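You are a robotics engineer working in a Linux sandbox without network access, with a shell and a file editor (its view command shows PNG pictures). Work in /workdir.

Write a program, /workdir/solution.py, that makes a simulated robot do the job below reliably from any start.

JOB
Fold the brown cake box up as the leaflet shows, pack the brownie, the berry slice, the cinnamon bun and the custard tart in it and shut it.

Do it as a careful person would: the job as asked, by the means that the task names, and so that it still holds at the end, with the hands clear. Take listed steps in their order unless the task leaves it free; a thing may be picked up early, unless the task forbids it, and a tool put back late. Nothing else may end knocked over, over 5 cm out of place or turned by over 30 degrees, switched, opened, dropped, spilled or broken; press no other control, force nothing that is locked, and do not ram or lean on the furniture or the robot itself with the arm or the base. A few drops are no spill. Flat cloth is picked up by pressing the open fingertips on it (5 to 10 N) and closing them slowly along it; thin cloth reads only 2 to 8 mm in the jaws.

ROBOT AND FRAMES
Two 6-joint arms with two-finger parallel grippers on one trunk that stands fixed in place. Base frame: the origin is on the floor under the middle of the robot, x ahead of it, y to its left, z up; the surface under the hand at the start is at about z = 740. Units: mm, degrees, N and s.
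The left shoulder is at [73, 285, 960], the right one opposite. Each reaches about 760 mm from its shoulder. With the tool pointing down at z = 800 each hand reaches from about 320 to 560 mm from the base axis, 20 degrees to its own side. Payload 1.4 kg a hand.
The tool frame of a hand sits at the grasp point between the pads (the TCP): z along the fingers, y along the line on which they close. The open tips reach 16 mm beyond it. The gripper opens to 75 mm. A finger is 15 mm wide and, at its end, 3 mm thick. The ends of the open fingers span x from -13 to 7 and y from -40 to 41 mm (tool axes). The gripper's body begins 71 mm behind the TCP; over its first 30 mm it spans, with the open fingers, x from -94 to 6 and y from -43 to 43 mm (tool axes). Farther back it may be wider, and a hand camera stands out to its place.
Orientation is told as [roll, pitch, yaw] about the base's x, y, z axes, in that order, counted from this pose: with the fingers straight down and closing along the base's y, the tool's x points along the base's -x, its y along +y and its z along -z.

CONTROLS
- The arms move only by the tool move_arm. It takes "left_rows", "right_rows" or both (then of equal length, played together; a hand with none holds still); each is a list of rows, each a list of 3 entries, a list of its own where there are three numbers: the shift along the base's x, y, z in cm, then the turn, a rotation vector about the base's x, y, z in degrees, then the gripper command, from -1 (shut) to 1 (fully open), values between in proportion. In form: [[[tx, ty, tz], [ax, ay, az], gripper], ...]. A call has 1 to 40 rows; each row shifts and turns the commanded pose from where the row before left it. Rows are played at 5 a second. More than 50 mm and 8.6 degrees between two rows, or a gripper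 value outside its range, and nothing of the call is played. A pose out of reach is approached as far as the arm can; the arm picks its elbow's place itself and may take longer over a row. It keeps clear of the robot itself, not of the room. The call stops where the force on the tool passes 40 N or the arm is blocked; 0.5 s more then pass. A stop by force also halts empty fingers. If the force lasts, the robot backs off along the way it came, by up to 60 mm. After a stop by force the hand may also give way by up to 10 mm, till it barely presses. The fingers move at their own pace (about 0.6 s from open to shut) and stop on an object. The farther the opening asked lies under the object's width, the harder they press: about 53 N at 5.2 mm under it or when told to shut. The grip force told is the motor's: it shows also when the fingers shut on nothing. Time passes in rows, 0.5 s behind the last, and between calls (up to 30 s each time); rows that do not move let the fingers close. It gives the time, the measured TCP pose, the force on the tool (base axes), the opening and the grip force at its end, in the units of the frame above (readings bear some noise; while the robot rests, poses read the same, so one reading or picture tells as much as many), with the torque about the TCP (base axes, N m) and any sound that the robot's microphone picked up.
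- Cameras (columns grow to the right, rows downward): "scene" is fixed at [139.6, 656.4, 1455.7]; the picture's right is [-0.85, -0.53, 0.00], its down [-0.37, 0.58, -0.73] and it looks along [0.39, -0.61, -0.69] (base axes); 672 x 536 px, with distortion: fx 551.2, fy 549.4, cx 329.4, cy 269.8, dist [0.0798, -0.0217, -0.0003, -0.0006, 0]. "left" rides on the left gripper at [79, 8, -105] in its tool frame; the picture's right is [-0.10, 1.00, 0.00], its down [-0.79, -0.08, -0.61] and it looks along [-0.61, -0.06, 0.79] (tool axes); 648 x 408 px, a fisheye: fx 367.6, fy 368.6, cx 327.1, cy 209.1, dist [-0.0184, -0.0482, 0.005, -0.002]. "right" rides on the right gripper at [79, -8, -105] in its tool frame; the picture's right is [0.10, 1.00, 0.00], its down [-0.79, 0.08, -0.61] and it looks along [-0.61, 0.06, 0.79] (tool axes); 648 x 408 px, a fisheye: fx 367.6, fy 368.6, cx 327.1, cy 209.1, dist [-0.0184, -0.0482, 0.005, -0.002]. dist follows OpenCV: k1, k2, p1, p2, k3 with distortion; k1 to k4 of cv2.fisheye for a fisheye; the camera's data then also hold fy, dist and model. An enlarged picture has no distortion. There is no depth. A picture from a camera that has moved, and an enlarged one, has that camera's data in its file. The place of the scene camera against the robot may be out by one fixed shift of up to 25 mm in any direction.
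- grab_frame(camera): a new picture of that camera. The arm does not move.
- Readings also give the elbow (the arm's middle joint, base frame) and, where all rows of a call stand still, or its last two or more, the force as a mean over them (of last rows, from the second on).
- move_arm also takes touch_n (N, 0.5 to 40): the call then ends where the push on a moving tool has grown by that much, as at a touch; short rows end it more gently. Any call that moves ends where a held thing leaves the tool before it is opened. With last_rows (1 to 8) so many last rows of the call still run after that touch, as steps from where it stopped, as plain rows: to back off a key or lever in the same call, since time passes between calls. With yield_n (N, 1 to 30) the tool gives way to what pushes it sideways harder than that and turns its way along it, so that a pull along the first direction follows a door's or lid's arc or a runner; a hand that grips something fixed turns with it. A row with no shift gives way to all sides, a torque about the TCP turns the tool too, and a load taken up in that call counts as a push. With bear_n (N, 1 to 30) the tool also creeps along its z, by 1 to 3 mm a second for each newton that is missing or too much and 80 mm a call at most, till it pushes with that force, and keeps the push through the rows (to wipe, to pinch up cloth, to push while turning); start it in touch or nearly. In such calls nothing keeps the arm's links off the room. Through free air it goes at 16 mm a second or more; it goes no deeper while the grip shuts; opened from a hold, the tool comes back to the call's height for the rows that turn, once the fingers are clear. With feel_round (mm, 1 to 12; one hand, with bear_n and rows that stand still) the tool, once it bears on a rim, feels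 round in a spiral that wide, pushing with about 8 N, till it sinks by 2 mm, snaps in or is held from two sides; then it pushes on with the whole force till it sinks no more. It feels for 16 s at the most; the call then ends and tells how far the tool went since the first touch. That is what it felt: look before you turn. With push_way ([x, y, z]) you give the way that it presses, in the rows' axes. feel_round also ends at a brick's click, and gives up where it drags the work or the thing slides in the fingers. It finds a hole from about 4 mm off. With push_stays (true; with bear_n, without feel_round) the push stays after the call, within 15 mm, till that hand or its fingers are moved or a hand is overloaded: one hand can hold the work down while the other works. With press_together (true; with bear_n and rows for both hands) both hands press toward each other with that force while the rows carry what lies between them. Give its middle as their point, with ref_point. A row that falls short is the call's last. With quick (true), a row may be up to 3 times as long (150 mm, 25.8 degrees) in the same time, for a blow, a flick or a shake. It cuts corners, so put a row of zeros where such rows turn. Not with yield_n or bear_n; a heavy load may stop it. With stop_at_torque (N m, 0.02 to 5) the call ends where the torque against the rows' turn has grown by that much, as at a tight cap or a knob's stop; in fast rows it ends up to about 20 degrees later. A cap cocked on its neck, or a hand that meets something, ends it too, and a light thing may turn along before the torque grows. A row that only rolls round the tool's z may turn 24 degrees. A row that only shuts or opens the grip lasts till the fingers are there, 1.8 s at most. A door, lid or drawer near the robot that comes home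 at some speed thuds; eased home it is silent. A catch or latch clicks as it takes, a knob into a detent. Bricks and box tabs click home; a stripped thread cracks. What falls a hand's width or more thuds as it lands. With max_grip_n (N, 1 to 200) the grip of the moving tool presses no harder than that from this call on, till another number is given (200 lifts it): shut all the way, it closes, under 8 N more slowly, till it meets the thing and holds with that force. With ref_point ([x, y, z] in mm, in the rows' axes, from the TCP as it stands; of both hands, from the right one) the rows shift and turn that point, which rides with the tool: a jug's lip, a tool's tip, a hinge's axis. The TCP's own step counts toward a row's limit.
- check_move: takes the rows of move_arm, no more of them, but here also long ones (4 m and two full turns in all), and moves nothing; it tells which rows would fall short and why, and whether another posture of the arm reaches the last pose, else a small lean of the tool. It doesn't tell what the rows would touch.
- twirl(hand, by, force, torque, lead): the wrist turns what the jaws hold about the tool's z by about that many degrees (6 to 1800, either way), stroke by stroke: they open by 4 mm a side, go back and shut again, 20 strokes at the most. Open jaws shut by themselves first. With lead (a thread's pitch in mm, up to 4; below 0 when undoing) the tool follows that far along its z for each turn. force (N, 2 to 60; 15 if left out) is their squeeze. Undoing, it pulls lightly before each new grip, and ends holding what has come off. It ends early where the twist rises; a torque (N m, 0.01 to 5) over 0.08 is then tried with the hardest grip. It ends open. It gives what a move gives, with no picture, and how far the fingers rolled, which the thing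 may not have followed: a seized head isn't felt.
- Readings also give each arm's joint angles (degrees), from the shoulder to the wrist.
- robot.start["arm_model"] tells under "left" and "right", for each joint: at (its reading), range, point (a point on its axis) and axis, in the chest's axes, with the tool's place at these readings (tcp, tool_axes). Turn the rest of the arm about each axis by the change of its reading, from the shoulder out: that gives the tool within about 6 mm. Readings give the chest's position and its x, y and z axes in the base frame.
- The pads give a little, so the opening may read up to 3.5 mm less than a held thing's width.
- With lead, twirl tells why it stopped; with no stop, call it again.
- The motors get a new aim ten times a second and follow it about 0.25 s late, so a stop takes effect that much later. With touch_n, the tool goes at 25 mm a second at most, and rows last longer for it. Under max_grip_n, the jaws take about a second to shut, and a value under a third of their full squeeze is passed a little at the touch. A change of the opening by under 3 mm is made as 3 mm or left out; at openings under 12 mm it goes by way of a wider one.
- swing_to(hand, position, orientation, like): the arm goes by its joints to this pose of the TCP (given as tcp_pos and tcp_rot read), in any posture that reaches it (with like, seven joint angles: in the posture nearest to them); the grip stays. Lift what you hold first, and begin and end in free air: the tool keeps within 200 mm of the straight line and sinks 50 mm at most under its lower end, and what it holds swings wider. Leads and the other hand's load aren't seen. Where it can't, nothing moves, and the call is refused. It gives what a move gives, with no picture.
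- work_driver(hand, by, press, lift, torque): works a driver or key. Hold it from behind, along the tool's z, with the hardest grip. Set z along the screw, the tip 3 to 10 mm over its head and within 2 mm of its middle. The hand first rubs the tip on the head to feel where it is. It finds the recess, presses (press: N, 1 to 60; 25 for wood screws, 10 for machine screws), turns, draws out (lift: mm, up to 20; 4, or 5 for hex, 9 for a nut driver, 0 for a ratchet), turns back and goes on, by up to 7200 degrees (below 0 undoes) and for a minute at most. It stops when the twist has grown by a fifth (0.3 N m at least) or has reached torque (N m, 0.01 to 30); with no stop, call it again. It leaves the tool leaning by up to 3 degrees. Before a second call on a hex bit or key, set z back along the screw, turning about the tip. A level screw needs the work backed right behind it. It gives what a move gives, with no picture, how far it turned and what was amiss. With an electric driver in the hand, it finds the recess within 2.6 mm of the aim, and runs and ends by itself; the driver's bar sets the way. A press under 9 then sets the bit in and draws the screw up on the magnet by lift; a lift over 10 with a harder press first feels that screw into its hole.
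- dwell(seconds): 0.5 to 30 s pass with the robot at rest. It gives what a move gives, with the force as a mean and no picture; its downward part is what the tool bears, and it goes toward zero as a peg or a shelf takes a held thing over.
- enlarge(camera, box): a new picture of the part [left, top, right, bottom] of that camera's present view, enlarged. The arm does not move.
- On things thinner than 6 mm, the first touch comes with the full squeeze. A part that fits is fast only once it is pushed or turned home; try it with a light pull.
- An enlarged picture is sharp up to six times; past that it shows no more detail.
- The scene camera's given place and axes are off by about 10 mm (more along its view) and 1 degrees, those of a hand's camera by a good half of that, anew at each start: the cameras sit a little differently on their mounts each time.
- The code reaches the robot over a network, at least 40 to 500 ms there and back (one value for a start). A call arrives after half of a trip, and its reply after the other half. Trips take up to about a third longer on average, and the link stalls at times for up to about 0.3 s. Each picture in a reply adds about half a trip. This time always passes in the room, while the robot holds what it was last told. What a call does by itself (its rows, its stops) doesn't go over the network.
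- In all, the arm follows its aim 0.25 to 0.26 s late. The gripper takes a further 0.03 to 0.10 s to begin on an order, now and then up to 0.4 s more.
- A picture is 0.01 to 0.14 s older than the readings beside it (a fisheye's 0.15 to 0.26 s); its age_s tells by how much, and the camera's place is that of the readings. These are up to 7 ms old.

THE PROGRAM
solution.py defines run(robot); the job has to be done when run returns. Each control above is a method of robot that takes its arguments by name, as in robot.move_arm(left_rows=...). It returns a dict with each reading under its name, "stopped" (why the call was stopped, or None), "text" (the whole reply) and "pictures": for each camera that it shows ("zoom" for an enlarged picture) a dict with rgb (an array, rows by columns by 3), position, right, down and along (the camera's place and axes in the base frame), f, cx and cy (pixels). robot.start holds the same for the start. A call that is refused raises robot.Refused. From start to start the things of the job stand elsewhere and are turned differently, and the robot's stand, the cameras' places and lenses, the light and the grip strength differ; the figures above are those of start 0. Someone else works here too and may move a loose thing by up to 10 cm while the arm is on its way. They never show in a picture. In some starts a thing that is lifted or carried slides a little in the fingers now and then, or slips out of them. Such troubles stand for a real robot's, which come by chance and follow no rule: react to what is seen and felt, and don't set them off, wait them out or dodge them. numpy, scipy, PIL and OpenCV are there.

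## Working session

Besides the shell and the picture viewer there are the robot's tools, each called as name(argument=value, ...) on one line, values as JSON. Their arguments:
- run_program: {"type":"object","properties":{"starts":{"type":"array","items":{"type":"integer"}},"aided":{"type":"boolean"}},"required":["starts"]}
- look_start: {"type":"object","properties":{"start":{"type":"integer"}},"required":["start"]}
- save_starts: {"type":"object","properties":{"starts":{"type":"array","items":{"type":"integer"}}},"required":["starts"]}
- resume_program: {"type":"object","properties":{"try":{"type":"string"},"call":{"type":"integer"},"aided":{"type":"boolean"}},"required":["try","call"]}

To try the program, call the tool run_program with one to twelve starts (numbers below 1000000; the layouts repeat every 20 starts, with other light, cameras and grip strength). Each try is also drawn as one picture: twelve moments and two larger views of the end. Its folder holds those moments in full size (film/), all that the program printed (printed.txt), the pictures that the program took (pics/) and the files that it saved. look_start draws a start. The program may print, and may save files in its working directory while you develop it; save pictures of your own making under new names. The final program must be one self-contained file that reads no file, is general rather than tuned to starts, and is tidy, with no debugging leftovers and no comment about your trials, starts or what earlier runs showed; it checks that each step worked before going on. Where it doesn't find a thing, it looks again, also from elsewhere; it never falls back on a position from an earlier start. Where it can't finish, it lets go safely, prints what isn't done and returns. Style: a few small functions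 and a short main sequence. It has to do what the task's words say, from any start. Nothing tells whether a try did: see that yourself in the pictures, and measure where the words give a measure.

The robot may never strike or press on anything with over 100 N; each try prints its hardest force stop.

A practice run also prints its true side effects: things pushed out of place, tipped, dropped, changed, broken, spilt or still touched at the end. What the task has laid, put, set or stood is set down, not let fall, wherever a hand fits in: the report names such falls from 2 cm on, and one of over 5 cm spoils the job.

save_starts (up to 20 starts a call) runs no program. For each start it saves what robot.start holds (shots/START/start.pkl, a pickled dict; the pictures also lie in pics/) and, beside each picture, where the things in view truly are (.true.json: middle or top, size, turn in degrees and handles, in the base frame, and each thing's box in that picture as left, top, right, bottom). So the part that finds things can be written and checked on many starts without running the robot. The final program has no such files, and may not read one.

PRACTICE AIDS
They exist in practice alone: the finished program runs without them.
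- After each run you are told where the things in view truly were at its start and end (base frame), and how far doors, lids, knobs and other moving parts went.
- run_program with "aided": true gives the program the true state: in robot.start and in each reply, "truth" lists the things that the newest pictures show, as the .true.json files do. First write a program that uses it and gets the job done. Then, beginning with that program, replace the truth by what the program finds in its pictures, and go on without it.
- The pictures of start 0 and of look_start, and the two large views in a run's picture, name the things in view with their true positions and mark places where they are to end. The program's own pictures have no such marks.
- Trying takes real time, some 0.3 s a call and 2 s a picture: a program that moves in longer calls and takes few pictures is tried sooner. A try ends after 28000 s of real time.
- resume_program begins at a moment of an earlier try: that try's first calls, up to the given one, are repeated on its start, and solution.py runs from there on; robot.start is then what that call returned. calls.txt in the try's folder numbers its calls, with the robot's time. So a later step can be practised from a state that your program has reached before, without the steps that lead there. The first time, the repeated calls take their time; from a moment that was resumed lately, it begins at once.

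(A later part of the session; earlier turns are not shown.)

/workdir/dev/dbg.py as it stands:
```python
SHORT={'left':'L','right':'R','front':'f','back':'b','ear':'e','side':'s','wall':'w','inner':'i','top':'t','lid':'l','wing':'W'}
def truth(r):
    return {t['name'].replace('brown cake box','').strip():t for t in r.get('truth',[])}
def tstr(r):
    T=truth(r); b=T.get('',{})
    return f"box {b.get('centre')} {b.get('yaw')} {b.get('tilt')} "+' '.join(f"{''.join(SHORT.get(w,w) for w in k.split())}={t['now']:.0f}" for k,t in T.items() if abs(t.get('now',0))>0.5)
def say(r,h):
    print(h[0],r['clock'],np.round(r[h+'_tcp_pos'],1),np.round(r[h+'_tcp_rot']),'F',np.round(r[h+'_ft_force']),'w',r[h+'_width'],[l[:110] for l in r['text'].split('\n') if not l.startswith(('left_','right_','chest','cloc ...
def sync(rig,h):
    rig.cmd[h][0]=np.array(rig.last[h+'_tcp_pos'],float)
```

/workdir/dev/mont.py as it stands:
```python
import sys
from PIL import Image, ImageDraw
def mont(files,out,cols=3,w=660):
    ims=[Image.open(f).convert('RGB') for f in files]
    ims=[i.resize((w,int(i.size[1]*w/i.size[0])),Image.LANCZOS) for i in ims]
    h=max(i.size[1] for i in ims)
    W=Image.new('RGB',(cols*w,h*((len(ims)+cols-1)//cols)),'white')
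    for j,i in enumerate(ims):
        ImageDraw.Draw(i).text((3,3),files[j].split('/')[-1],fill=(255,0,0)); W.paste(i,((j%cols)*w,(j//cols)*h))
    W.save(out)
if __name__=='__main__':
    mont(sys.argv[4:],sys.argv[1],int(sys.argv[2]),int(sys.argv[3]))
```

```bash
cd /workdir; cat d3/cakes.py; cat d3/main.py
```

```text
# ---------------------------------------------------------------- the cakes

CAKES = {'brownie': (52, 52), 'berry slice': (58, 46), 'cinnamon bun': (50,), 'custard tart': (54,)}
HUES = {'brownie': (0.57, 1), 'berry slice': (1, 99), 'cinnamon bun': (0.1, 0.57), 'custard tart': (0.1, 0.57)}
SLOTS = np.array([(-35, 36), (35, 36), (-35, -32), (35, -32)])
LEANS = (25, 30, 20, 35, 40, 44, 10, 0)
FOOT, CARRIED, GENTLY = TABLE + 7, TABLE + 63, 3


def cake_colours(view):
    """At the height of the cakes' tops: the redness; a hue that glare does not change, 0 for grey; and what may be card."""
    (pic, camera), grid = view, GRID + 24 * Z
    red, green, blue = np.moveaxis(top_view([view], grid), 2, 0)
    hue = np.nan_to_num((red - green) / np.maximum(red - blue, 0.01)) * (green < 0.945 * red)
    hue[(sample(pic['grey'], project(pic, apply(inv(camera), grid))) > 243) & (blue > 0.8 * red)] = 1.4  # icing, in glare
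    return red, hue, (hue < 0.57) & (blue > 0.5 * red)


def cake_top(colours, name, near, box):
    """Where, about that point, the colours are those of a cake's top."""
    (red, hue, card), (low, high), off = colours, HUES[name], np.linalg.norm(GRID - near, axis=2)
    top = (hue > low) & (hue <= high) & (off < 30 + 10 * len(CAKES[name])) & (red > 0.6 * np.median(red[off < 15]))
    return grown(grown(top & ~(card & (np.abs(apply(inv(box), near)[:2]).max() < 125)), 1), -2)


def find_cakes(view, box):
    """For each cake that a picture shows well: how steeply it is seen, its name, and the frame under it with x along its longer side."""
    red, hue, card = colours = cake_colours(view)
    yellow = grown(cv2.blur(((hue > 0.1) & (hue < 0.37) & ~card).astype(float), (13, 13)) > 0.25, 3)
    for (name, (low, high)), where in zip(HUES.items(), (1, 1, ~yellow, yellow)):
        share = cv2.blur(((hue > low) & (hue <= high) & ~card).astype(float), (13, 13)) * where
        near = GRID[np.unravel_index(share.argmax(), share.shape)]
        top, steep = cake_top(colours, name, near, box), unit(view[1][:3, 3] - near - 24 * Z)[2]
        if share.max() > 0.6 and steep > 0.7 and top.any() and np.isfinite(red[np.linalg.norm(GRID - near, axis=2) < 28]).all():
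            frame, half = frame_round(GRID[patches(top)[0]])
            if np.abs(np.sort(2 * half + 9) - sorted(CAKES[name])).max() < 13:
                yield steep, name, at_height(frame, FOOT) @ pose(R=rot(Z, 90 * (half[1] > half[0])))


def cake_shift(view, name, cake, box):
    """How far a cake lies from this frame, told by the flanks and the far side of its top; None if it is not about there."""
    size, away = np.array(CAKES[name]) / 2 - 3, unit((cake - view[1])[:3, 3] * [1, 1, 0])
    P = GRID[:33, :33] - GRID[16, 16]
    out = np.linalg.norm(P, axis=2) - size if len(size) == 1 else (np.abs(P @ cake[:3, :2]) - size).max(2)
    face, rim = out < 0, (out > 0) & (out < 10) & (P @ away > -10)
    score = cv2.filter2D(cake_top(cake_colours(view), name, cake[:3, 3], box).astype(float), -1, face / face.sum() - rim / rim.sum())
    if score.max() > 0.35:
        return (GRID[score > score.max() - 0.05].mean(0) - cake[:3, 3]) * [1, 1, 0]


def overlook_tracks(middle, box, angles):
    """Looks down past the fingertips at a point of the table."""
    out = unit([middle[0] - 60, middle[1] + 300, 0])
    for tilt, far, turn in product((0, 12, 24), (350, 300), (-90, 90, -60, 60, -30, 30, 0)):
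        way = unit(np.tan(np.radians(tilt)) * out - Z)
        eye = tool_pose([*middle, TABLE + 25] - far * way, way, rot(Z, turn) @ -out)
        yield (tilt, far, turn), [[(eye @ pose(TIP, rot(Y, 26)) @ pose([-79, 0, 105]), 75)]]


def seek_cakes(rig):
    """Looks into the box and at the slate, and then round about, till it has seen all four cakes."""
    box, slate, found, rig.cakes = rig.belief.box()[:2, 3], rig.slate[:2, 3], [], {}
    for middle in (box, slate, (box + slate) / 2, box - [40, 30], *(slate + way for way in ([0, -110], [110, 0], [-110, 0], [0, 110])), box + [60, -120]):
        tracks = partial(overlook_tracks, middle)
        room, key, _ = roomiest(choices(rig, 'right', tracks), other_arm(rig, 'right'))
        if room > 6:
            go_to(rig, 'right', tracks, key)
            rig.look('right', spans=(0, 130) if middle is box else (0,))
            found += find_cakes(rig.view, rig.belief.box())
            rig.cakes = {name: frame for _, name, frame in sorted(found, key=lambda cake: cake[0])}
            noted_cakes([rig.view], None, rig.cakes)  # DEBUG
        if len(rig.cakes) == len(CAKES) and (middle is not box or not loose_cakes(rig)):
            rig.food = cake_solids(rig, CAKES)
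            return
    raise Trouble('a cake is not found')


def cake_solids(rig, names):
    return [block([-27, -27, 0], [27, 27, 27], rig.cakes[name]) for name in names]


def slot_offsets(rig, name):
    """How far a cake lies from each of the four places in the box."""
    return np.abs(apply(inv(rig.belief.box()), rig.cakes[name][:3, 3])[:2] - SLOTS).max(1)


def loose_cakes(rig):
    return [name for name in CAKES if slot_offsets(rig, name).min() > 13]


def cake_grasp(lean):
    return back(tool_pose(16 * Z, rot(Y, -lean) @ -Z, -X), -8)


def slot_frame(box, slot):
    return box @ pose([*slot, CARD + 2], rot(Z, 90))


def at_height(T, z):
    return above(T, z - T[2, 3])


def put_tracks(slot, leans, box, angles):
    for lean in leans:
        put = slot_frame(box, slot)
        yield lean, [[(T @ cake_grasp(lean), 0) for T in (at_height(put, CARRIED), put)]]


def packing_room(rig, box):
    return min(room_for(rig, 'right', [partial(put_tracks, slot, (25, 30) if slot[1] > 0 else (40,))], (), box) for slot in SLOTS)


def pack_tracks(name, cake, slot, box, angles):
    """Takes a cake, carries it level and low, and sets it down at that place in the box."""
    size, put = CAKES[name], slot_frame(box, slot)
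    for lean, turn in product(LEANS, (0, 180, 90, 270) if len(size) > 1 else range(0, 360, 30)):
        take, grasp = cake @ pose(R=rot(Z, turn)), cake_grasp(lean)
        way = [(T @ grasp, 0) for T in between(at_height(take, CARRIED), at_height(put, CARRIED), 9)]
        yield (lean, turn), ([(above(back(take @ grasp, 60), 25), 75), (above(take, 35) @ grasp, 75), (take @ grasp, 75)], way, [(put @ grasp, 0)])


def reach_cake(rig, name, tracks, key):
    """Comes to a cake, with a last look from just over it. Gives the rest of the track."""
    cake, state = rig.cakes[name], (rig.belief.box(), rig.belief.angles())
    go_to(rig, 'right', partial(tracks, cake), key)
    follow(rig, 'right', dict(tracks(cake, *state))[key][0][1:2], step=15, wait=2)
    pic, camera = rig.picture('right')
    shift, across = cake_shift((pic, camera(rig.belief.mean)), name, cake, state[0]), rig.tool('right')[:3, 1]
    noted_cakes([(pic, camera(rig.belief.mean))], None, {name: cake}); print('  %s off' % name, None if shift is None else shift[:2] @ (cake[:3, :3] @ rot(Z, key[1]))[:2, :2], key)  # DEBUG
    if shift is None or np.linalg.norm(shift) > 18 or abs(shift @ across) > 13:
        raise Trouble(f'the {name} is not where it was')
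    come, *rest = dict(tracks(pose((shift + shift @ across * across) / 2) @ cake, *state))[key]
    rig.settle('right', come[1][0], 1.2)
    follow(rig, 'right', come[2:], step=8)
    if rig.push('right')[2] < -8:
        raise Trouble('a finger has come down on something')
    rig.settle('right', come[2][0], 1.5)
    return rest


def pack_cake(rig):
    """Packs the loose cake that is easiest to bring to the next free place."""
    loose, plans = loose_cakes(rig), []
    for name in [name for name in loose if slot_offsets(rig, name).min() < 45] or loose:
        free = np.all([slot_offsets(rig, other) > 54 for other in CAKES if other != name], axis=0)
        rig.food = cake_solids(rig, set(loose) - {name})
        for slot in SLOTS[free][:1]:
            room, key, _ = roomiest(choices(rig, 'right', partial(pack_tracks, name, rig.cakes[name], slot)), other_arm(rig, 'right'), 15)
            plans.append((room, name, key, slot))
    name, key, slot = needs_room(max(plans, key=lambda plan: plan[0], default=[-np.inf]))
    way, down = reach_cake(rig, name, lambda cake, *state: pack_tracks(name, cake, slot, *state), key)
    rig.grip('right', 0, max_grip_n=GENTLY, wait=14)
    tell(rig, 'right', 'grip')  # DEBUG
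    for part, pace in ((way[:1], 10), (way[1:], 25), (down, 8)):
        if rig.width('right') < 30:
            raise Trouble(f'the {name} is not in the hand')
        if part is down:
            rig.settle('right', way[-1][0], 1.2)
        follow(rig, 'right', part, step=pace, turn=5)
    rig.settle('right', down[0][0], 1.5)
    tell(rig, 'right', 'put')  # DEBUG
    opening = rig.width('right') + 13
    rig.grip('right', opening, wait=5)
    follow(rig, 'right', [(way[-1][0], opening)], step=10)


def pack_cakes(rig):
    shift_box(rig, (370, 80, -25), partial(packing_room, rig))
    for _ in range(12):
        try:
            seek_cakes(rig)
            if not loose_cakes(rig):
                in_box(); print('    seen:', *[apply(inv(rig.belief.box()), c[:3, 3])[:2].round() for c in rig.cakes.values()])  # DEBUG
                return
            pack_cake(rig)
        except Trouble as trouble:
            print(f'Another try to pack a cake: {trouble}.')
            withdraw(rig, 'right')
    raise Trouble('could not pack the cakes')


# ---------------------------------------------------------------- the job

STEPS = {'find the box and the cakes': survey, 'fold the side walls up': raise_sides, 'fold the ears in': fold_ears,
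         'fold the front wall up and roll the inner wall over': raise_front, 'raise the back wall and the lid': raise_lid,
         'fold the wings and the tuck in': fold_lid_flaps, 'pack the cakes': pack_cakes, 'shut the lid': shut_box}


def run(robot):
    rig, to_do = Rig(robot), dict(STEPS)
    try:
        for task, step in STEPS.items():
            step(rig)
            del to_do[task]
        print('The box is folded, packed and shut.')
    except (Trouble, robot.Refused) as trouble:
        print(f'Stopped: {trouble}. Not done: {"; ".join(to_do)}.')
        let_go(rig)
    for hand in SIDE:
        with suppress(Trouble, robot.Refused):
            park(rig, hand)
```

```bash
cd /workdir; cat d3/core.py d3/carry.py d3/rig.py
```

```text
# ---------------------------------------------------------------- planning
# A track is a list of parts, a part a list of (pose, opening); the first part brings the hand to the card.
# A step offers its tracks as tracks(box, angles), each under a key.

ELBOW_ROOM = 35
PARK = {hand: ik(hand, pose([250, 560 * s, 960], rot(Z, 50 * s) @ DOWN)) for hand, s in SIDE.items()}


def tool_pose(tips, way, camera):
    """The tool with the middle of its fingertips at a point, pointing this way, its camera toward that side."""
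    z = unit(way)
    x = unit(camera - np.dot(camera, z) * z)
    return pose(np.asarray(tips, float) - 16 * z, np.column_stack([x, np.cross(z, x), z]))


def back(T, by):
    return T @ pose(-by * Z)


def above(T, by):
    return pose(by * Z) @ T


def cards(box, angles, but=()):
    """The panels that stand off the table, as solids."""
    return [SHAPES[name][0] @ inv(box @ T) for name, T in folded(angles).items() if name not in but and apply(T, SHAPES[name][1])[:, 2].max() > 9]


def likely_cards(belief, box):
    """The card as solids, with the flaps that are not known at several angles."""
    spreads = {crease: belief.spread(crease)[0] for crease in belief.unsure() if belief.spread(crease)[0] > 9}
    return [solid for k in ((-1.6, 0, 1.6) if spreads else (0,))
            for solid in cards(box, {crease: angle + k * spreads.get(crease, 0) for crease, angle in belief.angles().items()})]


def other_arm(rig, hand):
    """Balls on the other arm, where it holds something or else where it is parked."""
    hand = OTHER[hand]
    return balls(hand, rig.joints(hand) if hand in rig.busy else PARK[hand], rig.width(hand))


def spare(rig, b, card):
    """The room round an arm's balls, in mm; a mm from the card counts as 3."""
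    palm = b[:-11][b[:-11, 3] > 12]
    return min(clearance(b[:-3], BODY + rig.leaflet + rig.food), 3 * clearance(b, card), gap(palm, b[-3:]), (palm[:, 2] - palm[:, 3]).min() - TABLE + 10)


def choices(rig, hand, tracks, moving=(), box=None):
    """(room, key, balls on the arm's way) for each track that the hand could take; a degree left to a joint counts as 3 mm."""
    box, angles = rig.belief.box() if box is None else box, rig.belief.angles()
    whole, still = likely_cards(rig.belief, box), cards(box, angles, moving)
    for key, track in tracks(box, angles):
        stops = [(T, width, still if i else whole) for i, part in enumerate(track) for T, width in part[:-1:max(1, len(part) // 4)] + part[-1:]]
        joints = [rig.belief.joints(hand, T) for T, _, _ in stops]
        least = min(min(3 * margin(q), 2 * (q[2] - 30)) for q in joints)
        if least > 0:
            way = [balls(hand, q, width, T) for q, (T, width, _) in zip(joints, stops)]
            yield min(least, *(spare(rig, b, stop[2]) for b, stop in zip(way, stops))), key, np.vstack(way)


def first_best(plans, enough):
    """Of plans that begin with their room, the first with enough, or else that with the most."""
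    best = (-np.inf, None, None)
    for plan in plans:
        best = max(best, plan, key=lambda plan: plan[0])
        if best[0] >= enough:
            break
    return best


def roomiest(options, arm, enough=30):
    return first_best(((min(least, gap(way, arm) - ELBOW_ROOM), key, way) for least, key, way in options), enough)


def roomiest_pair(lefts, rights, enough=25):
    """(room, the left hand's key, the right one's) for two hands that work at once."""
    lefts, rights = (sorted(options, key=lambda option: -min(option[0], enough)) for options in (lefts, rights))
    best = (-np.inf, None, None)
    for left, right in product(lefts, rights):
        if min(left[0], right[0], enough) > best[0]:
            best = max(best, (min(left[0], right[0], gap(left[2], right[2]) - ELBOW_ROOM), left[1], right[1]), key=lambda plan: plan[0])
    return best


def standing_room(rig, box, angles):
    """The room that the box would have on the table at this place."""
    P = apply(box, edge_points(folded(angles), slice(None, None, 3))[0])
    walls = apply(box, [[-87, -45, 0], [-87, 45, 0], [0, 91, 0]])[:, 0].min() - rig.table_edge
    return min(clearance(np.c_[P, np.zeros(len(P))], BODY + rig.leaflet + rig.food), walls + 25)


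def best_place(rig, usual, work, enough=25, turn=8):
    """A place for the box near the usual (x, y, yaw), with room for it and, by work(box), for the hands."""
    offsets = np.array(list(product(range(-3, 4), range(-3, 4), range(-3, 4) if turn else [0])))
    best, now, angles = (-np.inf, None), rig.belief.box(), rig.belief.angles()
    for offset in offsets[np.argsort((offsets**2).sum(1), kind='stable')]:
        x, y, yaw = usual + offset * [20, 25, turn]
        box = pose([x, y, now[2, 3]], rot(Z, yaw))
        least = min(standing_room(rig, B, angles) + more for B, more in zip(between(now, box, 3)[1:], (15, 0)))
        if least > best[0]:
            best = max(best, (min(least, work(box)), box), key=lambda b: b[0])
        if best[0] > enough - 1.5 * (offset**2).sum():
            break
    print('  place room %.0f' % best[0], untwist(best[1])[[0, 1, 5]])  # DEBUG
    return best[1]


# ---------------------------------------------------------------- moving

def follow(rig, hand, part, force=None, **options):
    if not rig.play({hand: [(rig.aim(hand, T, force), width) for T, width in part]}, **options):
        raise Trouble(f'the {hand} hand ran into something')


def joint_path(corners):
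    """Joint angles a row apart, from the first of these to the last."""
    return [q for a, b in zip(corners, corners[1:]) if np.abs(b - a).max() > 0.01
            for q in np.linspace(a, b, int(np.abs((b - a) / [4.5, 4.5, 5, 7, 7, 7]).max()) + 2)[1:]]


def travel(rig, hand, goal, width):
    """Swings the arm to these joint angles, raised as far as it takes to clear what is in the way."""
    start, card, arm = rig.joints(hand), likely_cards(rig.belief, rig.belief.box()), balls(OTHER[hand], rig.joints(OTHER[hand]), 75)

    def raised(first, second, bend):
        up = np.array([0, -1, bend, 1 - bend, 0, 0])
        return joint_path([start, *np.clip([start + first * up, goal + second * up], LOW + 3, HIGH - 3), goal])

    def cost(path):
        return sum(max(0, 70 - min(spare(rig, b, card), gap(b, arm) - ELBOW_ROOM))**2 for b in (balls(hand, q, 75) for q in path)) + 300 * len(path)

    if np.abs(goal - start).max() > 1:
        path = min((raised(a, b, bend) for a in (0, 12, 28) for b in (0, 12, 28) for bend in (0, 0.6)), key=cost)
        rig.play({hand: [(fk(hand, q), width) for q in path]}, step=48, turn=8.4, max_grip_n=200)
        rig.command[hand] = rig.reading(hand)
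        if np.abs(rig.joints(hand) - goal).max() > 12:
            raise Trouble(f'the {hand} arm did not get through')


def park(rig, hand):
    if hand not in rig.busy and np.abs(rig.joints(hand) - PARK[hand]).max() > 6:
        travel(rig, hand, PARK[hand], 75)


def choose(rig, hand, tracks, moving=()):
    return needs_room(roomiest(choices(rig, hand, tracks, moving), other_arm(rig, hand)))[0]


def needs_room(plan):
    said('  room %.0f' % plan[0], *[p for p in plan[1:] if isinstance(p, tuple)])  # DEBUG
    if plan[0] < -10:
        raise Trouble('there is no room to work')
    return plan[1:]


def go_to(rig, hand, tracks, key):
    park(rig, OTHER[hand])
    start, width = dict(tracks(rig.belief.box(), rig.belief.angles()))[key][0][0]
    travel(rig, hand, rig.joints_for(hand, start), width)


def approach(rig, hand, tracks, key):
    """Goes to the start of a track and looks there. Gives the track as the box is then seen."""
    belief, before = rig.belief, rig.belief.box()
    go_to(rig, hand, tracks, key)
    if not rig.look(hand):
        raise Trouble(f'the {hand} hand does not see the box')
    if np.linalg.norm(untwist(inv(before) @ belief.box()) * [1, 1, 1, 0, 0, 2]) > 35:
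        raise Trouble('the box has been moved')
    return dict(tracks(belief.box(), belief.angles()))[key]


def press(rig, hand, T, force, at=TIP, deepest=15):
    """Builds up this push, a mostly downward one, at that point of the tool, over the pose T and not far under it."""
    for _ in range(8):
        pressed, height = -rig.push(hand)[2], (rig.tool(hand) - T)[2, 3]
        if pressed > -force[2] - 4 or height < -deepest:
            break
        rig.go(hand, above(T, height), force=force * min(1, (pressed + 10) / -force[2]), at=at, step=8)


def withdraw(rig, hand):
    """Eases off, opens the hand and draws it up and away."""
    T, opening = rig.reading(hand), min(75, rig.width(hand) + 27)
    if np.abs(rig.joints(hand) - PARK[hand]).max() > 6:
        rig.play({hand: [(T, rig.opening[hand]), *[(T, opening)] * 3, (above(back(T, 50), 35), opening)]}, step=15, max_grip_n=200)
    rig.busy.discard(hand)


def let_go(rig):
    for hand in SIDE:
        withdraw(rig, hand)


def between(A, B, count):
    """Poses from A to B, both lying flat."""
    turn = untwist(B @ inv(A))[5]
    return [pose(A[:3, 3] + f * (B - A)[:3, 3], rot(Z, f * turn) @ A[:3, :3]) for f in np.linspace(0, 1, count)]


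class Stance:
    """A hand's way of working at a crease. In the crease's frame x points outward, away from the floor of the box.
    The fingers close along x, the camera lies toward c * y, and the hand leans toward the camera.
    Pad 1 is the outer one, pad -1 the inner one, 0 their middle."""

    def __init__(self, rig, hand, box, crease, offset, c, lean):
        _, at, axis, _ = PANELS[crease]
        self.rig, self.hand, self.crease, self.c, self.lean = rig, hand, crease, c, lean
        self.frame = box @ pose(np.array([*at, 0]) + offset * np.abs(axis), np.column_stack([np.cross(Z, axis), -axis, Z]))

    def corner(self, pad, width):
        return np.array([np.interp(self.lean, [-5, 5], [-5, 6.5]), self.c * pad * width / 2, 16])

    def pose(self, x, z, width=0, tilt=0, pad=-1):
        """The tool's pose with that pad's tip at (x, z), the hand tilted inward."""
        R = rot(Y, -tilt) @ rot(X, -self.c * self.lean) @ np.column_stack([self.c * Y, self.c * X, -Z])
        return self.frame @ pose([x, 0, z] - R @ self.corner(pad, width), R)

    def part(self, keys):
        return [(self.pose(*key), key[2]) for key in keys]

    def stop(self, x, z, width=0, tilt=0, pad=-1, force=(0, 0), opening=None):
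        aim = self.rig.aim(self.hand, self.pose(x, z, width, tilt, pad), self.frame[:3, [0, 2]] @ force, self.corner(pad, width))
        return aim, width if opening is None else opening

    def go(self, *stops, **options):
        if not self.rig.play({self.hand: stops}, **options):
            raise Trouble(f'the {self.hand} hand ran into something')

    def width(self):
        return self.rig.width(self.hand)

    def tip(self, pad=-1, more=0):
        return apply(inv(self.frame) @ self.rig.tool(self.hand), self.corner(pad, self.width() + more))[[0, 2]]

    def tilt(self):
        return np.degrees(np.arcsin(self.c * self.rig.tool(self.hand)[2, 1]))

    def push(self):
        return self.rig.push(self.hand) @ self.frame[:3, [0, 2]]


def stances(rig, hand, crease, offsets, leans, parts):
    """The tracks that these parts, lists of (x, z, width, tilt), give in each stance."""
    def tracks(box, angles):
        for key in ((offset, c, lean) for lean in leans for offset in offsets for c in (-1, 1)):
            yield key, [Stance(rig, hand, box, crease, *key).part(keys) for keys in parts]
    return tracks


# ---------------------------------------------------------------- shifting the box

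HOME = (395, 190, 0)


def tipped(box, grasp, most):
    """The part in which a hand tips the box forward, over its front crease."""
    return [(above(box, min(2, a / 5)) @ hinge([0, -91.5, 0], X, a) @ grasp, 0) for a in np.linspace(0, most, 12 if most else 1)]


def carry_tracks(goal, tip, box, angles):
    for lean, s, v, c in product((20, 30, 10, 0) if tip else (0, 20, -20), (-1, 1), (-35,) if tip else (25, -25), (-1, 1)):
        if angles['side', s] > 55:
            grasp = folded({('side', s): min(88, angles['side', s])})['side', s] @ tool_pose([s * 110, v, 1.5], rot(Z, s * lean) @ (-s * X), c * Y)
            yield (lean, s, v, c), ([(back(box @ grasp, 70), 60), (box @ grasp, 60)], [(B @ grasp, 0) for B in between(box, goal, 8)],
                                    tipped(goal, grasp, tip), [(goal @ grasp, 40), (back(goal @ grasp, 70), 40)])


def pinch(rig, hand, force=200):
    """Shuts a hand on card."""
    rig.grip(hand, 0, max_grip_n=force, wait=3 if force > 100 else 10)
    if rig.width(hand) < 1.2:
        raise Trouble(f'the {hand} hand missed the card')


def slide(rig, hand, goal):
    """Slides the box, which that hand holds, to a new place. Gives the hand's pose in the box's frame."""
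    belief = rig.belief
    now = belief.box()
    grasp, far = inv(now) @ rig.tool(hand), np.linalg.norm(untwist(inv(now) @ goal))
    belief.mean[belief.at['box']] = untwist(goal)
    belief.loosen('box', np.array([1, 1, 0, 0, 0, 0.4]) * min(8, far / 4))
    follow(rig, hand, [(B @ grasp, 0) for B in between(now, goal, 8)], -1.5 * Z, step=15, turn=3, wait=1)
    return grasp


def carry(rig, goal, tip=0):
    """The left hand slides the box to a place by a side wall, and there tips it forward by that much."""
    tracks = partial(carry_tracks, goal, tip)
    come, *_, leave = approach(rig, 'left', tracks, choose(rig, 'left', tracks, PANELS))
    follow(rig, 'left', come, step=20)
    pinch(rig, 'left')
    arc = tipped(goal, slide(rig, 'left', goal), tip)
    if tip:
        rig.belief.expect('front', 0.4 * tip, 10)
        follow(rig, 'left', arc + arc[::-1], step=15, turn=5)
    rig.grip('left', 40, wait=2)
    follow(rig, 'left', leave, step=20)


def room_for(rig, hand, steps, moving, box=None):
    """The room that a hand has for all of these steps' tracks."""
    arm = balls(OTHER[hand], PARK[OTHER[hand]], 0)
    return min(roomiest(choices(rig, hand, tracks, moving, box), arm)[0] for tracks in steps)


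def drag_tracks(goal, box, angles):
    for turn, lean in product(range(0, 360, 45), (0, 20)):
        way = rot(Z, turn) @ X
        grasp = tool_pose([0, 20, CARD], -Z - np.tan(np.radians(lean)) * way, way)
        yield (turn, lean), ([(above(box @ grasp, 110), 60), (box @ grasp, 60)], [(B @ grasp, 60) for B in between(box, goal, 6)], [(above(goal @ grasp, 80), 60)])


def drag(rig, goal):
    """The left hand presses on the floor of the box and slides it to a place."""
    tracks = partial(drag_tracks, goal)
    come, way, leave = approach(rig, 'left', tracks, choose(rig, 'left', tracks))
    follow(rig, 'left', [(above(come[-1][0], 5), 60)], step=20)
    press(rig, 'left', come[-1][0], -16 * Z)
    sunk = (rig.tool('left') - come[-1][0])[2, 3]
    rig.belief.mean[rig.belief.at['box']] = untwist(goal)
    rig.belief.loosen('box', [25, 25, 0, 0, 0, 6])
    follow(rig, 'left', [(above(T, sunk), width) for T, width in way], 6 * unit((way[-1][0] - way[0][0])[:3, 3]) - 16 * Z, step=10)
    follow(rig, 'left', leave, step=20)


def make_room(rig, steps, moving, usual=HOME):
    """Brings the box to where the left hand has room for these steps, unless it has that here."""
    belief, work = rig.belief, partial(room_for, rig, 'left', steps, moving)

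    def worth(box):
        return min(work(box), standing_room(rig, box, belief.angles()) + 15, 115 - np.linalg.norm(box[:2, 3] - usual[:2]))

    if worth(belief.box()) < 15:
        move, goal = carry, best_place(rig, usual, work)
        if room_for(rig, 'left', [partial(carry_tracks, goal, 0)], PANELS) < 5:
            move, goal = drag, best_place(rig, (*usual[:2], untwist(belief.box())[5]), work, turn=0)
        if worth(goal) > worth(belief.box()) + 4:
            move(rig, goal)
            inspect(rig)


# ---------------------------------------------------------------- the robot

TIP = np.array([0, 0, 16.0])


class Trouble(Exception):
    """A step did not work."""


class Rig:
    """The robot, moved by where its hands truly are."""

    def __init__(self, robot):
        self.robot, self.last, self.belief = robot, robot.start, Belief()
        self.command = {hand: self.reading(hand) for hand in SIDE}
        self.opening = {hand: 75.0 for hand in SIDE}
        self.told = {hand: inv(self.reading(hand)) @ camera_pose(robot.start['pictures'][hand]) for hand in SIDE}
        self.mount, self.looked_from = {}, dict(self.command)
        self.leaflet, self.food, self.cakes, self.table_edge, self.slate, self.view = [], [], {}, 0, None, None
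        self.busy, self.clicks, self.grip_key, self.grasp = set(), 0, None, None

    def reading(self, hand):
        return pose(self.last[hand + '_tcp_pos'], Rotation.from_euler('xyz', self.last[hand + '_tcp_rot'], degrees=True).as_matrix() @ DOWN)

    def joints(self, hand):
        return np.delete(np.array(self.last[hand + '_joint angles'], float), 2)

    def width(self, hand):
        return min(75.0, self.last[hand + '_width'])

    def tool(self, hand):
        """Where the tool truly is."""
        return self.reading(hand) @ twist(self.belief.error(hand, self.joints(hand)) @ self.belief.mean)

    def joints_for(self, hand, T):
        q = self.belief.joints(hand, T)
        if not np.isnan(q[0]):
            q = ik(hand, T @ inv(twist(self.belief.error(hand, q) @ self.belief.mean)))
        if np.isnan(q[0]):
            raise Trouble(f'the {hand} hand cannot reach {T[:3, 3].round()}')
        return in_range(q)

    def aim(self, hand, T, force=None, at=TIP):
        """The pose to command so that the soft arm comes to T, pushing with that force at that point of the tool."""
        q = self.joints_for(hand, T)
        return fk(hand, q if force is None else in_range(q + torques(hand, q, force, at) / STIFFNESS))

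    def steps(self, hand, way, step, turn):
        """Divides a list of (commanded pose, opening) into rows' worth."""
        steps, last = [], self.command[hand]
        for T, opening in way:
            shift, spin = T[:3, 3] - last[:3, 3], untwist(T @ inv(last))[3:]
            n = int(max(np.linalg.norm(shift) / step, np.linalg.norm(spin) / turn)) + 1
            steps += [(pose(last[:3, 3] + shift * i / n, twist(np.r_[0, 0, 0, spin * i / n])[:3, :3] @ last[:3, :3]), opening) for i in range(1, n + 1)]
            last = T
        return steps

    def row(self, hand, T, opening):
        shift, spin = T[:3, 3] - self.command[hand][:3, 3], untwist(T @ inv(self.command[hand]))[3:]
        self.command[hand], self.opening[hand] = T, opening
        return [(shift / 10).tolist(), spin.tolist(), float(np.clip(opening / 37.5 - 1, -1, 1))]

    def play(self, ways, step=40, turn=8, wait=0, **options):
        """Moves one hand or both along their ways; false if they did not get to the end."""
        while ways:
            steps = {hand: self.steps(hand, way, step, turn) for hand, way in ways.items()}
            count = max(map(len, steps.values())) + wait
            steps = {hand: s + s[-1:] * (count - len(s)) for hand, s in steps.items()}
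            self.last = self.robot.move_arm(**{hand + '_rows': [self.row(hand, *s) for s in steps[hand][:40]] for hand in steps}, **options)
            note(self, ways)  # DEBUG
            text, played = self.last['text'], 40
            self.clicks += text.count('click')
            if short := re.search(r'out of reach\D*(\d+)', text):
                self.command.update({hand: self.reading(hand) if f'{hand} hand out of' in text else s[int(short[1]) - 1][0] for hand, s in steps.items()})
                return False
            if self.last['stopped']:
                holding = {hand: [(self.command[hand], self.opening[hand])] for hand in self.busy - set(ways)}
                self.command = {hand: self.reading(hand) for hand in SIDE}
                if 'left the tool' not in text or not self.play(holding, step=15):
                    return False
                played = int(re.search(r'stopped in row (\d+)', text)[1]) - 1
            ways, wait = {hand: s[played:] for hand, s in steps.items() if s[played:]}, 0
        return True

    def go(self, hand, T, opening=None, force=None, at=TIP, **options):
        return self.play({hand: [(self.aim(hand, T, force, at), self.opening[hand] if opening is None else opening)]}, **options)

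    def grip(self, hand, opening, **options):
        return self.play({hand: [(self.command[hand], opening)]}, **options)

    def settle(self, hand, T, within=0.8):
        """Takes up what the joints' friction leaves of a move through free air."""
        for _ in range(4):
            if np.linalg.norm(apply(self.tool(hand), TIP) - apply(T, TIP)) < within:
                break
            q = ik(hand, self.command[hand]) + self.joints_for(hand, T) - ik(hand, self.reading(hand))
            if np.isnan(q[0]) or not self.play({hand: [(fk(hand, in_range(q)), self.opening[hand])]}):
                break

    def push(self, hand):
        return -np.array(self.last[hand + '_ft_force'])

    def picture(self, hand):
        """A new picture, and the function that gives its camera's true pose from the belief's mean."""
        self.last = {**self.last, **self.robot.grab_frame(camera=hand)}
        pic, other = prepare(self.last['pictures'][hand]), OTHER[hand]
        if hand not in self.mount:
            self.mount[hand] = camera_in_hand(pic, self.told[hand], self.width(hand))
        read, error = camera_pose(pic) @ inv(self.told[hand]), self.belief.error(hand, self.joints(hand))
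        keep = 0.9 * np.exp(-np.linalg.norm(untwist(inv(self.looked_from[hand]) @ read) / [150, 150, 150, 40, 40, 40]))
        self.belief.loosen((hand, 'slack'), SLACK * np.sqrt(1 - keep**2), keep)
        self.looked_from[hand] = read

        def camera(mean):
            return read @ twist(error @ mean) @ self.mount[hand]

        body = np.vstack([balls(other, self.joints(other), self.width(other)), CHEST])
        body[:, :3] = apply(inv(camera(self.belief.mean)), body[:, :3])
        hide_robot(pic, self.mount[hand], self.width(hand), body)
        return pic, camera

    def look(self, hand, shifted=3.0, spans=(0, 130)):
        """Brings the belief up to date with a picture of the box, which may have shifted. False if it is not found."""
        pic, camera = self.picture(hand)
        self.belief.loosen('box', np.array([1, 1, 0, 0, 0, 0.4]) * shifted)
        for crease in ('back', 'lid') * int(self.belief.angles()['lid'] > 15):
            self.belief.loosen(crease, np.sqrt(np.maximum(0, 9 - self.belief.spread(crease)**2)))
        for span in spans:
            belief = deepcopy(self.belief)
            found = belief.update(pic, camera, span)
            noted(self, hand, pic, camera, belief, span)  # DEBUG
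            if found:
                self.belief.mean, self.belief.cov = belief.mean, belief.cov
                break
        self.view = pic, camera(self.belief.mean)
        return found
```

```bash
cd /workdir; ls runs/086_start67 | head -30; ls runs/086_start67/c*.jpg | wc -l; cat d3/dbg.py
```

```text
c442.jpg
c445.jpg
c448.jpg
c451.jpg
c454.jpg
c457.jpg
c460.jpg
c463.jpg
c466.jpg
c470.jpg
c473.jpg
c476.jpg
c479.jpg
c482.jpg
c485.jpg
c501.jpg
c504.jpg
c507.jpg
c510.jpg
c513.jpg
c516.jpg
c519.jpg
c522.jpg
c525.jpg
c529.jpg
c532.jpg
c535.jpg
c538.jpg
c541.jpg
c544.jpg
99


import pickle
np.set_printoptions(precision=1, suppress=True, linewidth=200)
LOG = []
import builtins
OUT = []
def print(*a):
    OUT.append(' '.join(map(str, a)))
TRUE = {}
NAMES = {'front wall': 'front', 'wall top': 'rim', 'inner wall': 'inner', 'back wall': 'back', 'lid': 'lid', 'lid flap': 'tuck'}
for _n, _s in (('left', -1), ('right', 1)):
    NAMES.update({_n + ' side': ('side', _s), _n + ' front ear': ('ear', _s, -1), _n + ' back ear': ('ear', _s, 1), _n + ' lid wing': ('wing', _s)})
def short(k): return k if isinstance(k, str) else k[0] + ''.join('-+'[s > 0] for s in k[1:])
def take(r):
    for t in r.get('truth') or []:
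        n = t['name'].replace('brown cake box', '').strip()
        TRUE[NAMES.get(n, n or 'box')] = t
def tang(k): return TRUE.get(k, {}).get('now', np.nan)
def tstr(r=None):
    if r: take(r)
    b = TRUE.get('box', {})
    return 'T[%s %s%s %s]' % (' '.join('%.0f' % v for v in b.get('centre', [])), b.get('yaw'), ' tilt%s' % b['tilt'] if b.get('tilt') else '', changed('T', {k: t['now'] for k, t in TRUE.items() if 'now' in t}))
SEEN = {}
def changed(kind, d):
    out = [(k, a) for k, a in d.items() if abs(a - SEEN.get((kind, k), 0)) > 2]
    SEEN.update({(kind, k): a for k, a in out})
    return ' '.join('%s=%.0f' % (short(k), a) for k, a in out)
def bstr(b, m=None):
    x = (b.mean if m is None else m)[b.at['box']]
    return 'B[%.0f %.0f %.1f %.1f %s]' % (*x[:3], x[5], changed('B', b.angles(m)))
def compare(b):
    out = [(k, a) for k, a in b.angles().items() if abs(a - SEEN.get(('C', k), 0)) > 3 or abs(a - tang(k)) > 4]
    SEEN.update({('C', k): a for k, a in out})
    x, t = b.mean[b.at['box']], TRUE.get('box', {})
    off = np.r_[x[:2], x[5]] - [*t.get('centre', [0, 0])[:2], t.get('yaw', 0)]
    print('    ', *['%s=%.0f/%.0f' % (short(k), a, tang(k)) for k, a in out], *['?' + short(k) for k in b.unsure()], '' if np.abs(off * [1, 1, 4]).max() < 18 else 'OFF %s' % off.round())
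def note(rig, ways):
    take(rig.last)
    odd = [re.sub(r' \(the readings.*|; the commanded pose is now the measured one|, approached as far as the arm can| on the tool passed its limit| \((left|right) hand\)', '', l)[:130] for l in rig.last['text'].split('\n') if not l.startswith(('left_', 'right_', 'chest', 'clock', 'stops so')) and 'joints allow' not in l and 'left the tool' not in l]
    if odd: print('  ! %.0f' % rig.last['clock'], odd)
    LOG.append({'r': {k: v for k, v in rig.last.items() if k != 'pictures'}, 'cmd': dict(rig.command)})
def noted(rig, name, pic, camera, belief, span):
    mean, (matched, sought) = belief.mean, belief.score
    take(rig.last)
    im = pic['rgb'].copy()
    i, uv, n, outline = visible_edges(pic, rig.belief.places(mean, camera))
    for p, o in zip(uv, outline): cv2.circle(im, tuple((p * 8).astype(int).tolist()), 8, (0, 255, 255) if o else (255, 0, 0), -1, cv2.LINE_AA, 3)
    k = len(LOG); cv2.imwrite('v%03d_%s.jpg' % (k, name), im[:, :, ::-1])
    LOG.append({'r': {k: v for k, v in rig.last.items() if k != 'pictures'}, 'pic': {k: v for k, v in pic.items() if k not in ('grey', 'brown', 'clear')}, 'cam': name, 'mean': mean, 'prior': (rig.belief.mean.copy(), rig.belief.cov.copy()), 'clear': np.packbits(pic['clear']), 'span': span, 'score': belief.score, 'mount': dict(rig.mount), 'told': rig.told, 'true': dict(TRUE)})
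    if VERBOSE or sought > 40 and matched < 0.5 * sought and rig.slate is not None: print('  v%03d %s %d/%d' % (k, name, matched, sought), bstr(rig.belief, mean), tstr())
def noted_cakes(views, labels, cakes):
    k = len(LOG); pic, cam = views[-1]
    LOG.append({'r': LOG[-1]['r'], 'cakes': cakes, 'cmd': None, 'views': [({a: v for a, v in p.items() if a not in ('grey', 'brown', 'clear')}, np.packbits(p['clear']), c) for p, c in views], 'true': dict(TRUE)})
    im = pic['rgb'].copy()
    for name, C in cakes.items():
        s = CAKES[name]
        P = np.array([[a * s[0] / 2, b * s[1] / 2, 22] for a, b in ((1, 1), (1, -1), (-1, -1), (-1, 1))]) if len(s) > 1 else np.array([[27 * np.cos(a), 27 * np.sin(a), 22] for a in np.arange(0, 6.3, 0.3)])
        cv2.polylines(im, [(project(pic, apply(inv(cam) @ C, P)) * 8).astype(np.int32)], True, (0, 255, 255), 1, cv2.LINE_AA, 3)
    cv2.imwrite('c%03d.jpg' % k, im[:, :, ::-1])
def trace(rig, l, r):
    TRACE.append('| L%d,%d %d R%d,%d %d: %.0f/%.0f/%.0f%s' % (*l.tip(1), l.push()[0], *r.tip(), r.push()[0], tang('back'), tang('lid'), tang('tuck'), ' TILT%s' % TRUE['box']['tilt'] if TRUE['box'].get('tilt') else ''))
def snap(rig, *names):
    rig.robot.grab_frame(camera='left'); rig.robot.grab_frame(camera='scene'); rig.robot.enlarge(camera='scene', box=[190, 30, 390, 190]); fine(*names); tell(rig, 'left')
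def in_box():
    b = TRUE['box']; T = inv(pose(b['centre'], rot(Z, b['yaw'])))
    print('    true:', *['%s %s %.0f%s' % (n[:3], apply(T, TRUE[n]['centre']).round().astype(int), TRUE[n]['yaw'] - b['yaw'], ' TILT%s' % TRUE[n]['tilt'] if TRUE[n].get('tilt') else '') for n in CAKES if n in TRUE])
VERBOSE = False
SAID = [None]
def said(*a):
    if a[1:] != SAID[0]: print(*a)
    SAID[0] = a[1:]
def tell(rig, hand, what=''):
    r = rig.last
    print('  ' + what, apply(inv(rig.belief.box()) @ rig.tool(hand), TIP).round(), 'w%.1f/%.0f' % (r[hand + '_width'], r[hand + '_gripper_force']), 'F', (rig.push(hand) @ rig.belief.box()[:3, :3]).round(), tstr())
def fine(*names): print('     ', ' '.join('%s=%.1f' % (short(k), tang(k)) for k in names))
def tips(rig, h):
    T = inv(rig.belief.box()) @ rig.tool(h); w = rig.width(h)
    return np.round(apply(T, [[0, -w / 2, 16], [0, w / 2, 16]]), 1)
def say(rig, h, what=''):
    r = rig.last
    print(what, '%.0fs' % r['clock'], h[0], *tips(rig, h), 'w%.1f/%.0fN' % (r[h + '_width'], r[h + '_gripper_force']), 'F', np.round(-np.array(r[h + '_ft_force']) @ rig.belief.box()[:3, :3]), tstr())
class Counted:
    def __init__(s, robot, n): s.r, s.n, s.start, s.Refused = robot, n, robot.start, robot.Refused
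    def __getattr__(s, k):
        def f(**kw):
            out = getattr(s.r, k)(**kw); s.n += 1; take(out); return out
        return f
def mark(rig, name):
    d = {k: v for k, v in rig.__dict__.items() if k not in ('robot', 'belief', 'last', 'view')}
    pickle.dump({'rig': d, 'belief': rig.belief.__dict__, 'last': {k: v for k, v in rig.last.items() if k != 'pictures'}, 'n': rig.robot.n, 'name': name, 'true': TRUE}, open('mark_%s.pkl' % name, 'wb'))
    print('== mark', name, 'call', rig.robot.n, '%.0fs' % rig.last['clock'], tstr())
STAGE = [None]
def stage(rig, name):
    """True if this stage is to be run."""
    if STAGE[0] in (None, name):
        STAGE[0] = None; mark(rig, name); return True
    return False
def run(robot):
    take(robot.start)
    if 'RESUME' in globals():
        import base64, zlib
        d = pickle.loads(zlib.decompress(base64.b64decode(RESUME)))
        rig = Rig.__new__(Rig); rig.clicks = 0; rig.__dict__.update(d['rig']); f = rig.__dict__.pop('furniture', None); rig.__dict__.update(dict(food=f[:1], leaflet=f[1:], cakes={}) if f else {}); rig.belief = Belief(); rig.belief.__dict__.update(d['belief'])
        rig.last, rig.robot, STAGE[0] = d['last'], Counted(robot, d['n']), d['name']; TRUE.update(d['true'])
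    else: rig = Rig(Counted(robot, 0))
    try: trial(rig)
    except Exception as e:
        import traceback; print('CRASH', repr(e), [(f.name, f.lineno) for f in traceback.extract_tb(e.__traceback__)][2:], tstr())
    finally:
        pickle.dump(LOG, open('log.pkl', 'wb')); open('trace.txt', 'w').write('\n'.join(OUT) + '\n')
        builtins.print(*[' '.join(l.split()[2:6:3]) for l in OUT if l.startswith('==')], '|', sum(l.startswith('Another') for l in OUT), 'retries', *[l[:200] for l in OUT if l.startswith('CRASH')])
```

```bash
cd /workdir; python3 dev/mont.py /tmp/m.jpg 3 1500 runs/086_start67/c44[258].jpg runs/086_start67/c45[147].jpg runs/086_start67/c46[036].jpg; grep -n "room\|mark" runs/086_start67/trace.txt | head -5; ls runs/086_start67 | grep -v "^[cv][0-9]"
```

```text
1:== mark a call 0 0s T[458 45 741 -2.0 ]
3:  place room 34 [395. 190.   0.]
4:  place room 34 [395.  190.   -1.3]
5:  room 45 (90, 0)
7:  room 34 (0, -1, 10)
calls.txt
film
film.png
log.pkl
mark_a.pkl
mark_b.pkl
mark_c.pkl
mark_d.pkl
mark_e.pkl
mark_f.pkl
pics
printed.txt
solution.py
trace.txt
```

View /tmp/m.jpg

```text
read_image /tmp/m.jpg failed: ret.returncode=1, ret.stderr=b'convert: the picture is 4500x2832 pixels; each side may be at most 4096\n'
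```

```bash
cd /workdir; python3 dev/mont.py /tmp/m.jpg 3 520 runs/086_start67/c44[258].jpg runs/086_start67/c45[147].jpg runs/086_start67/c46[036].jpg
```

```text
(no output)
```

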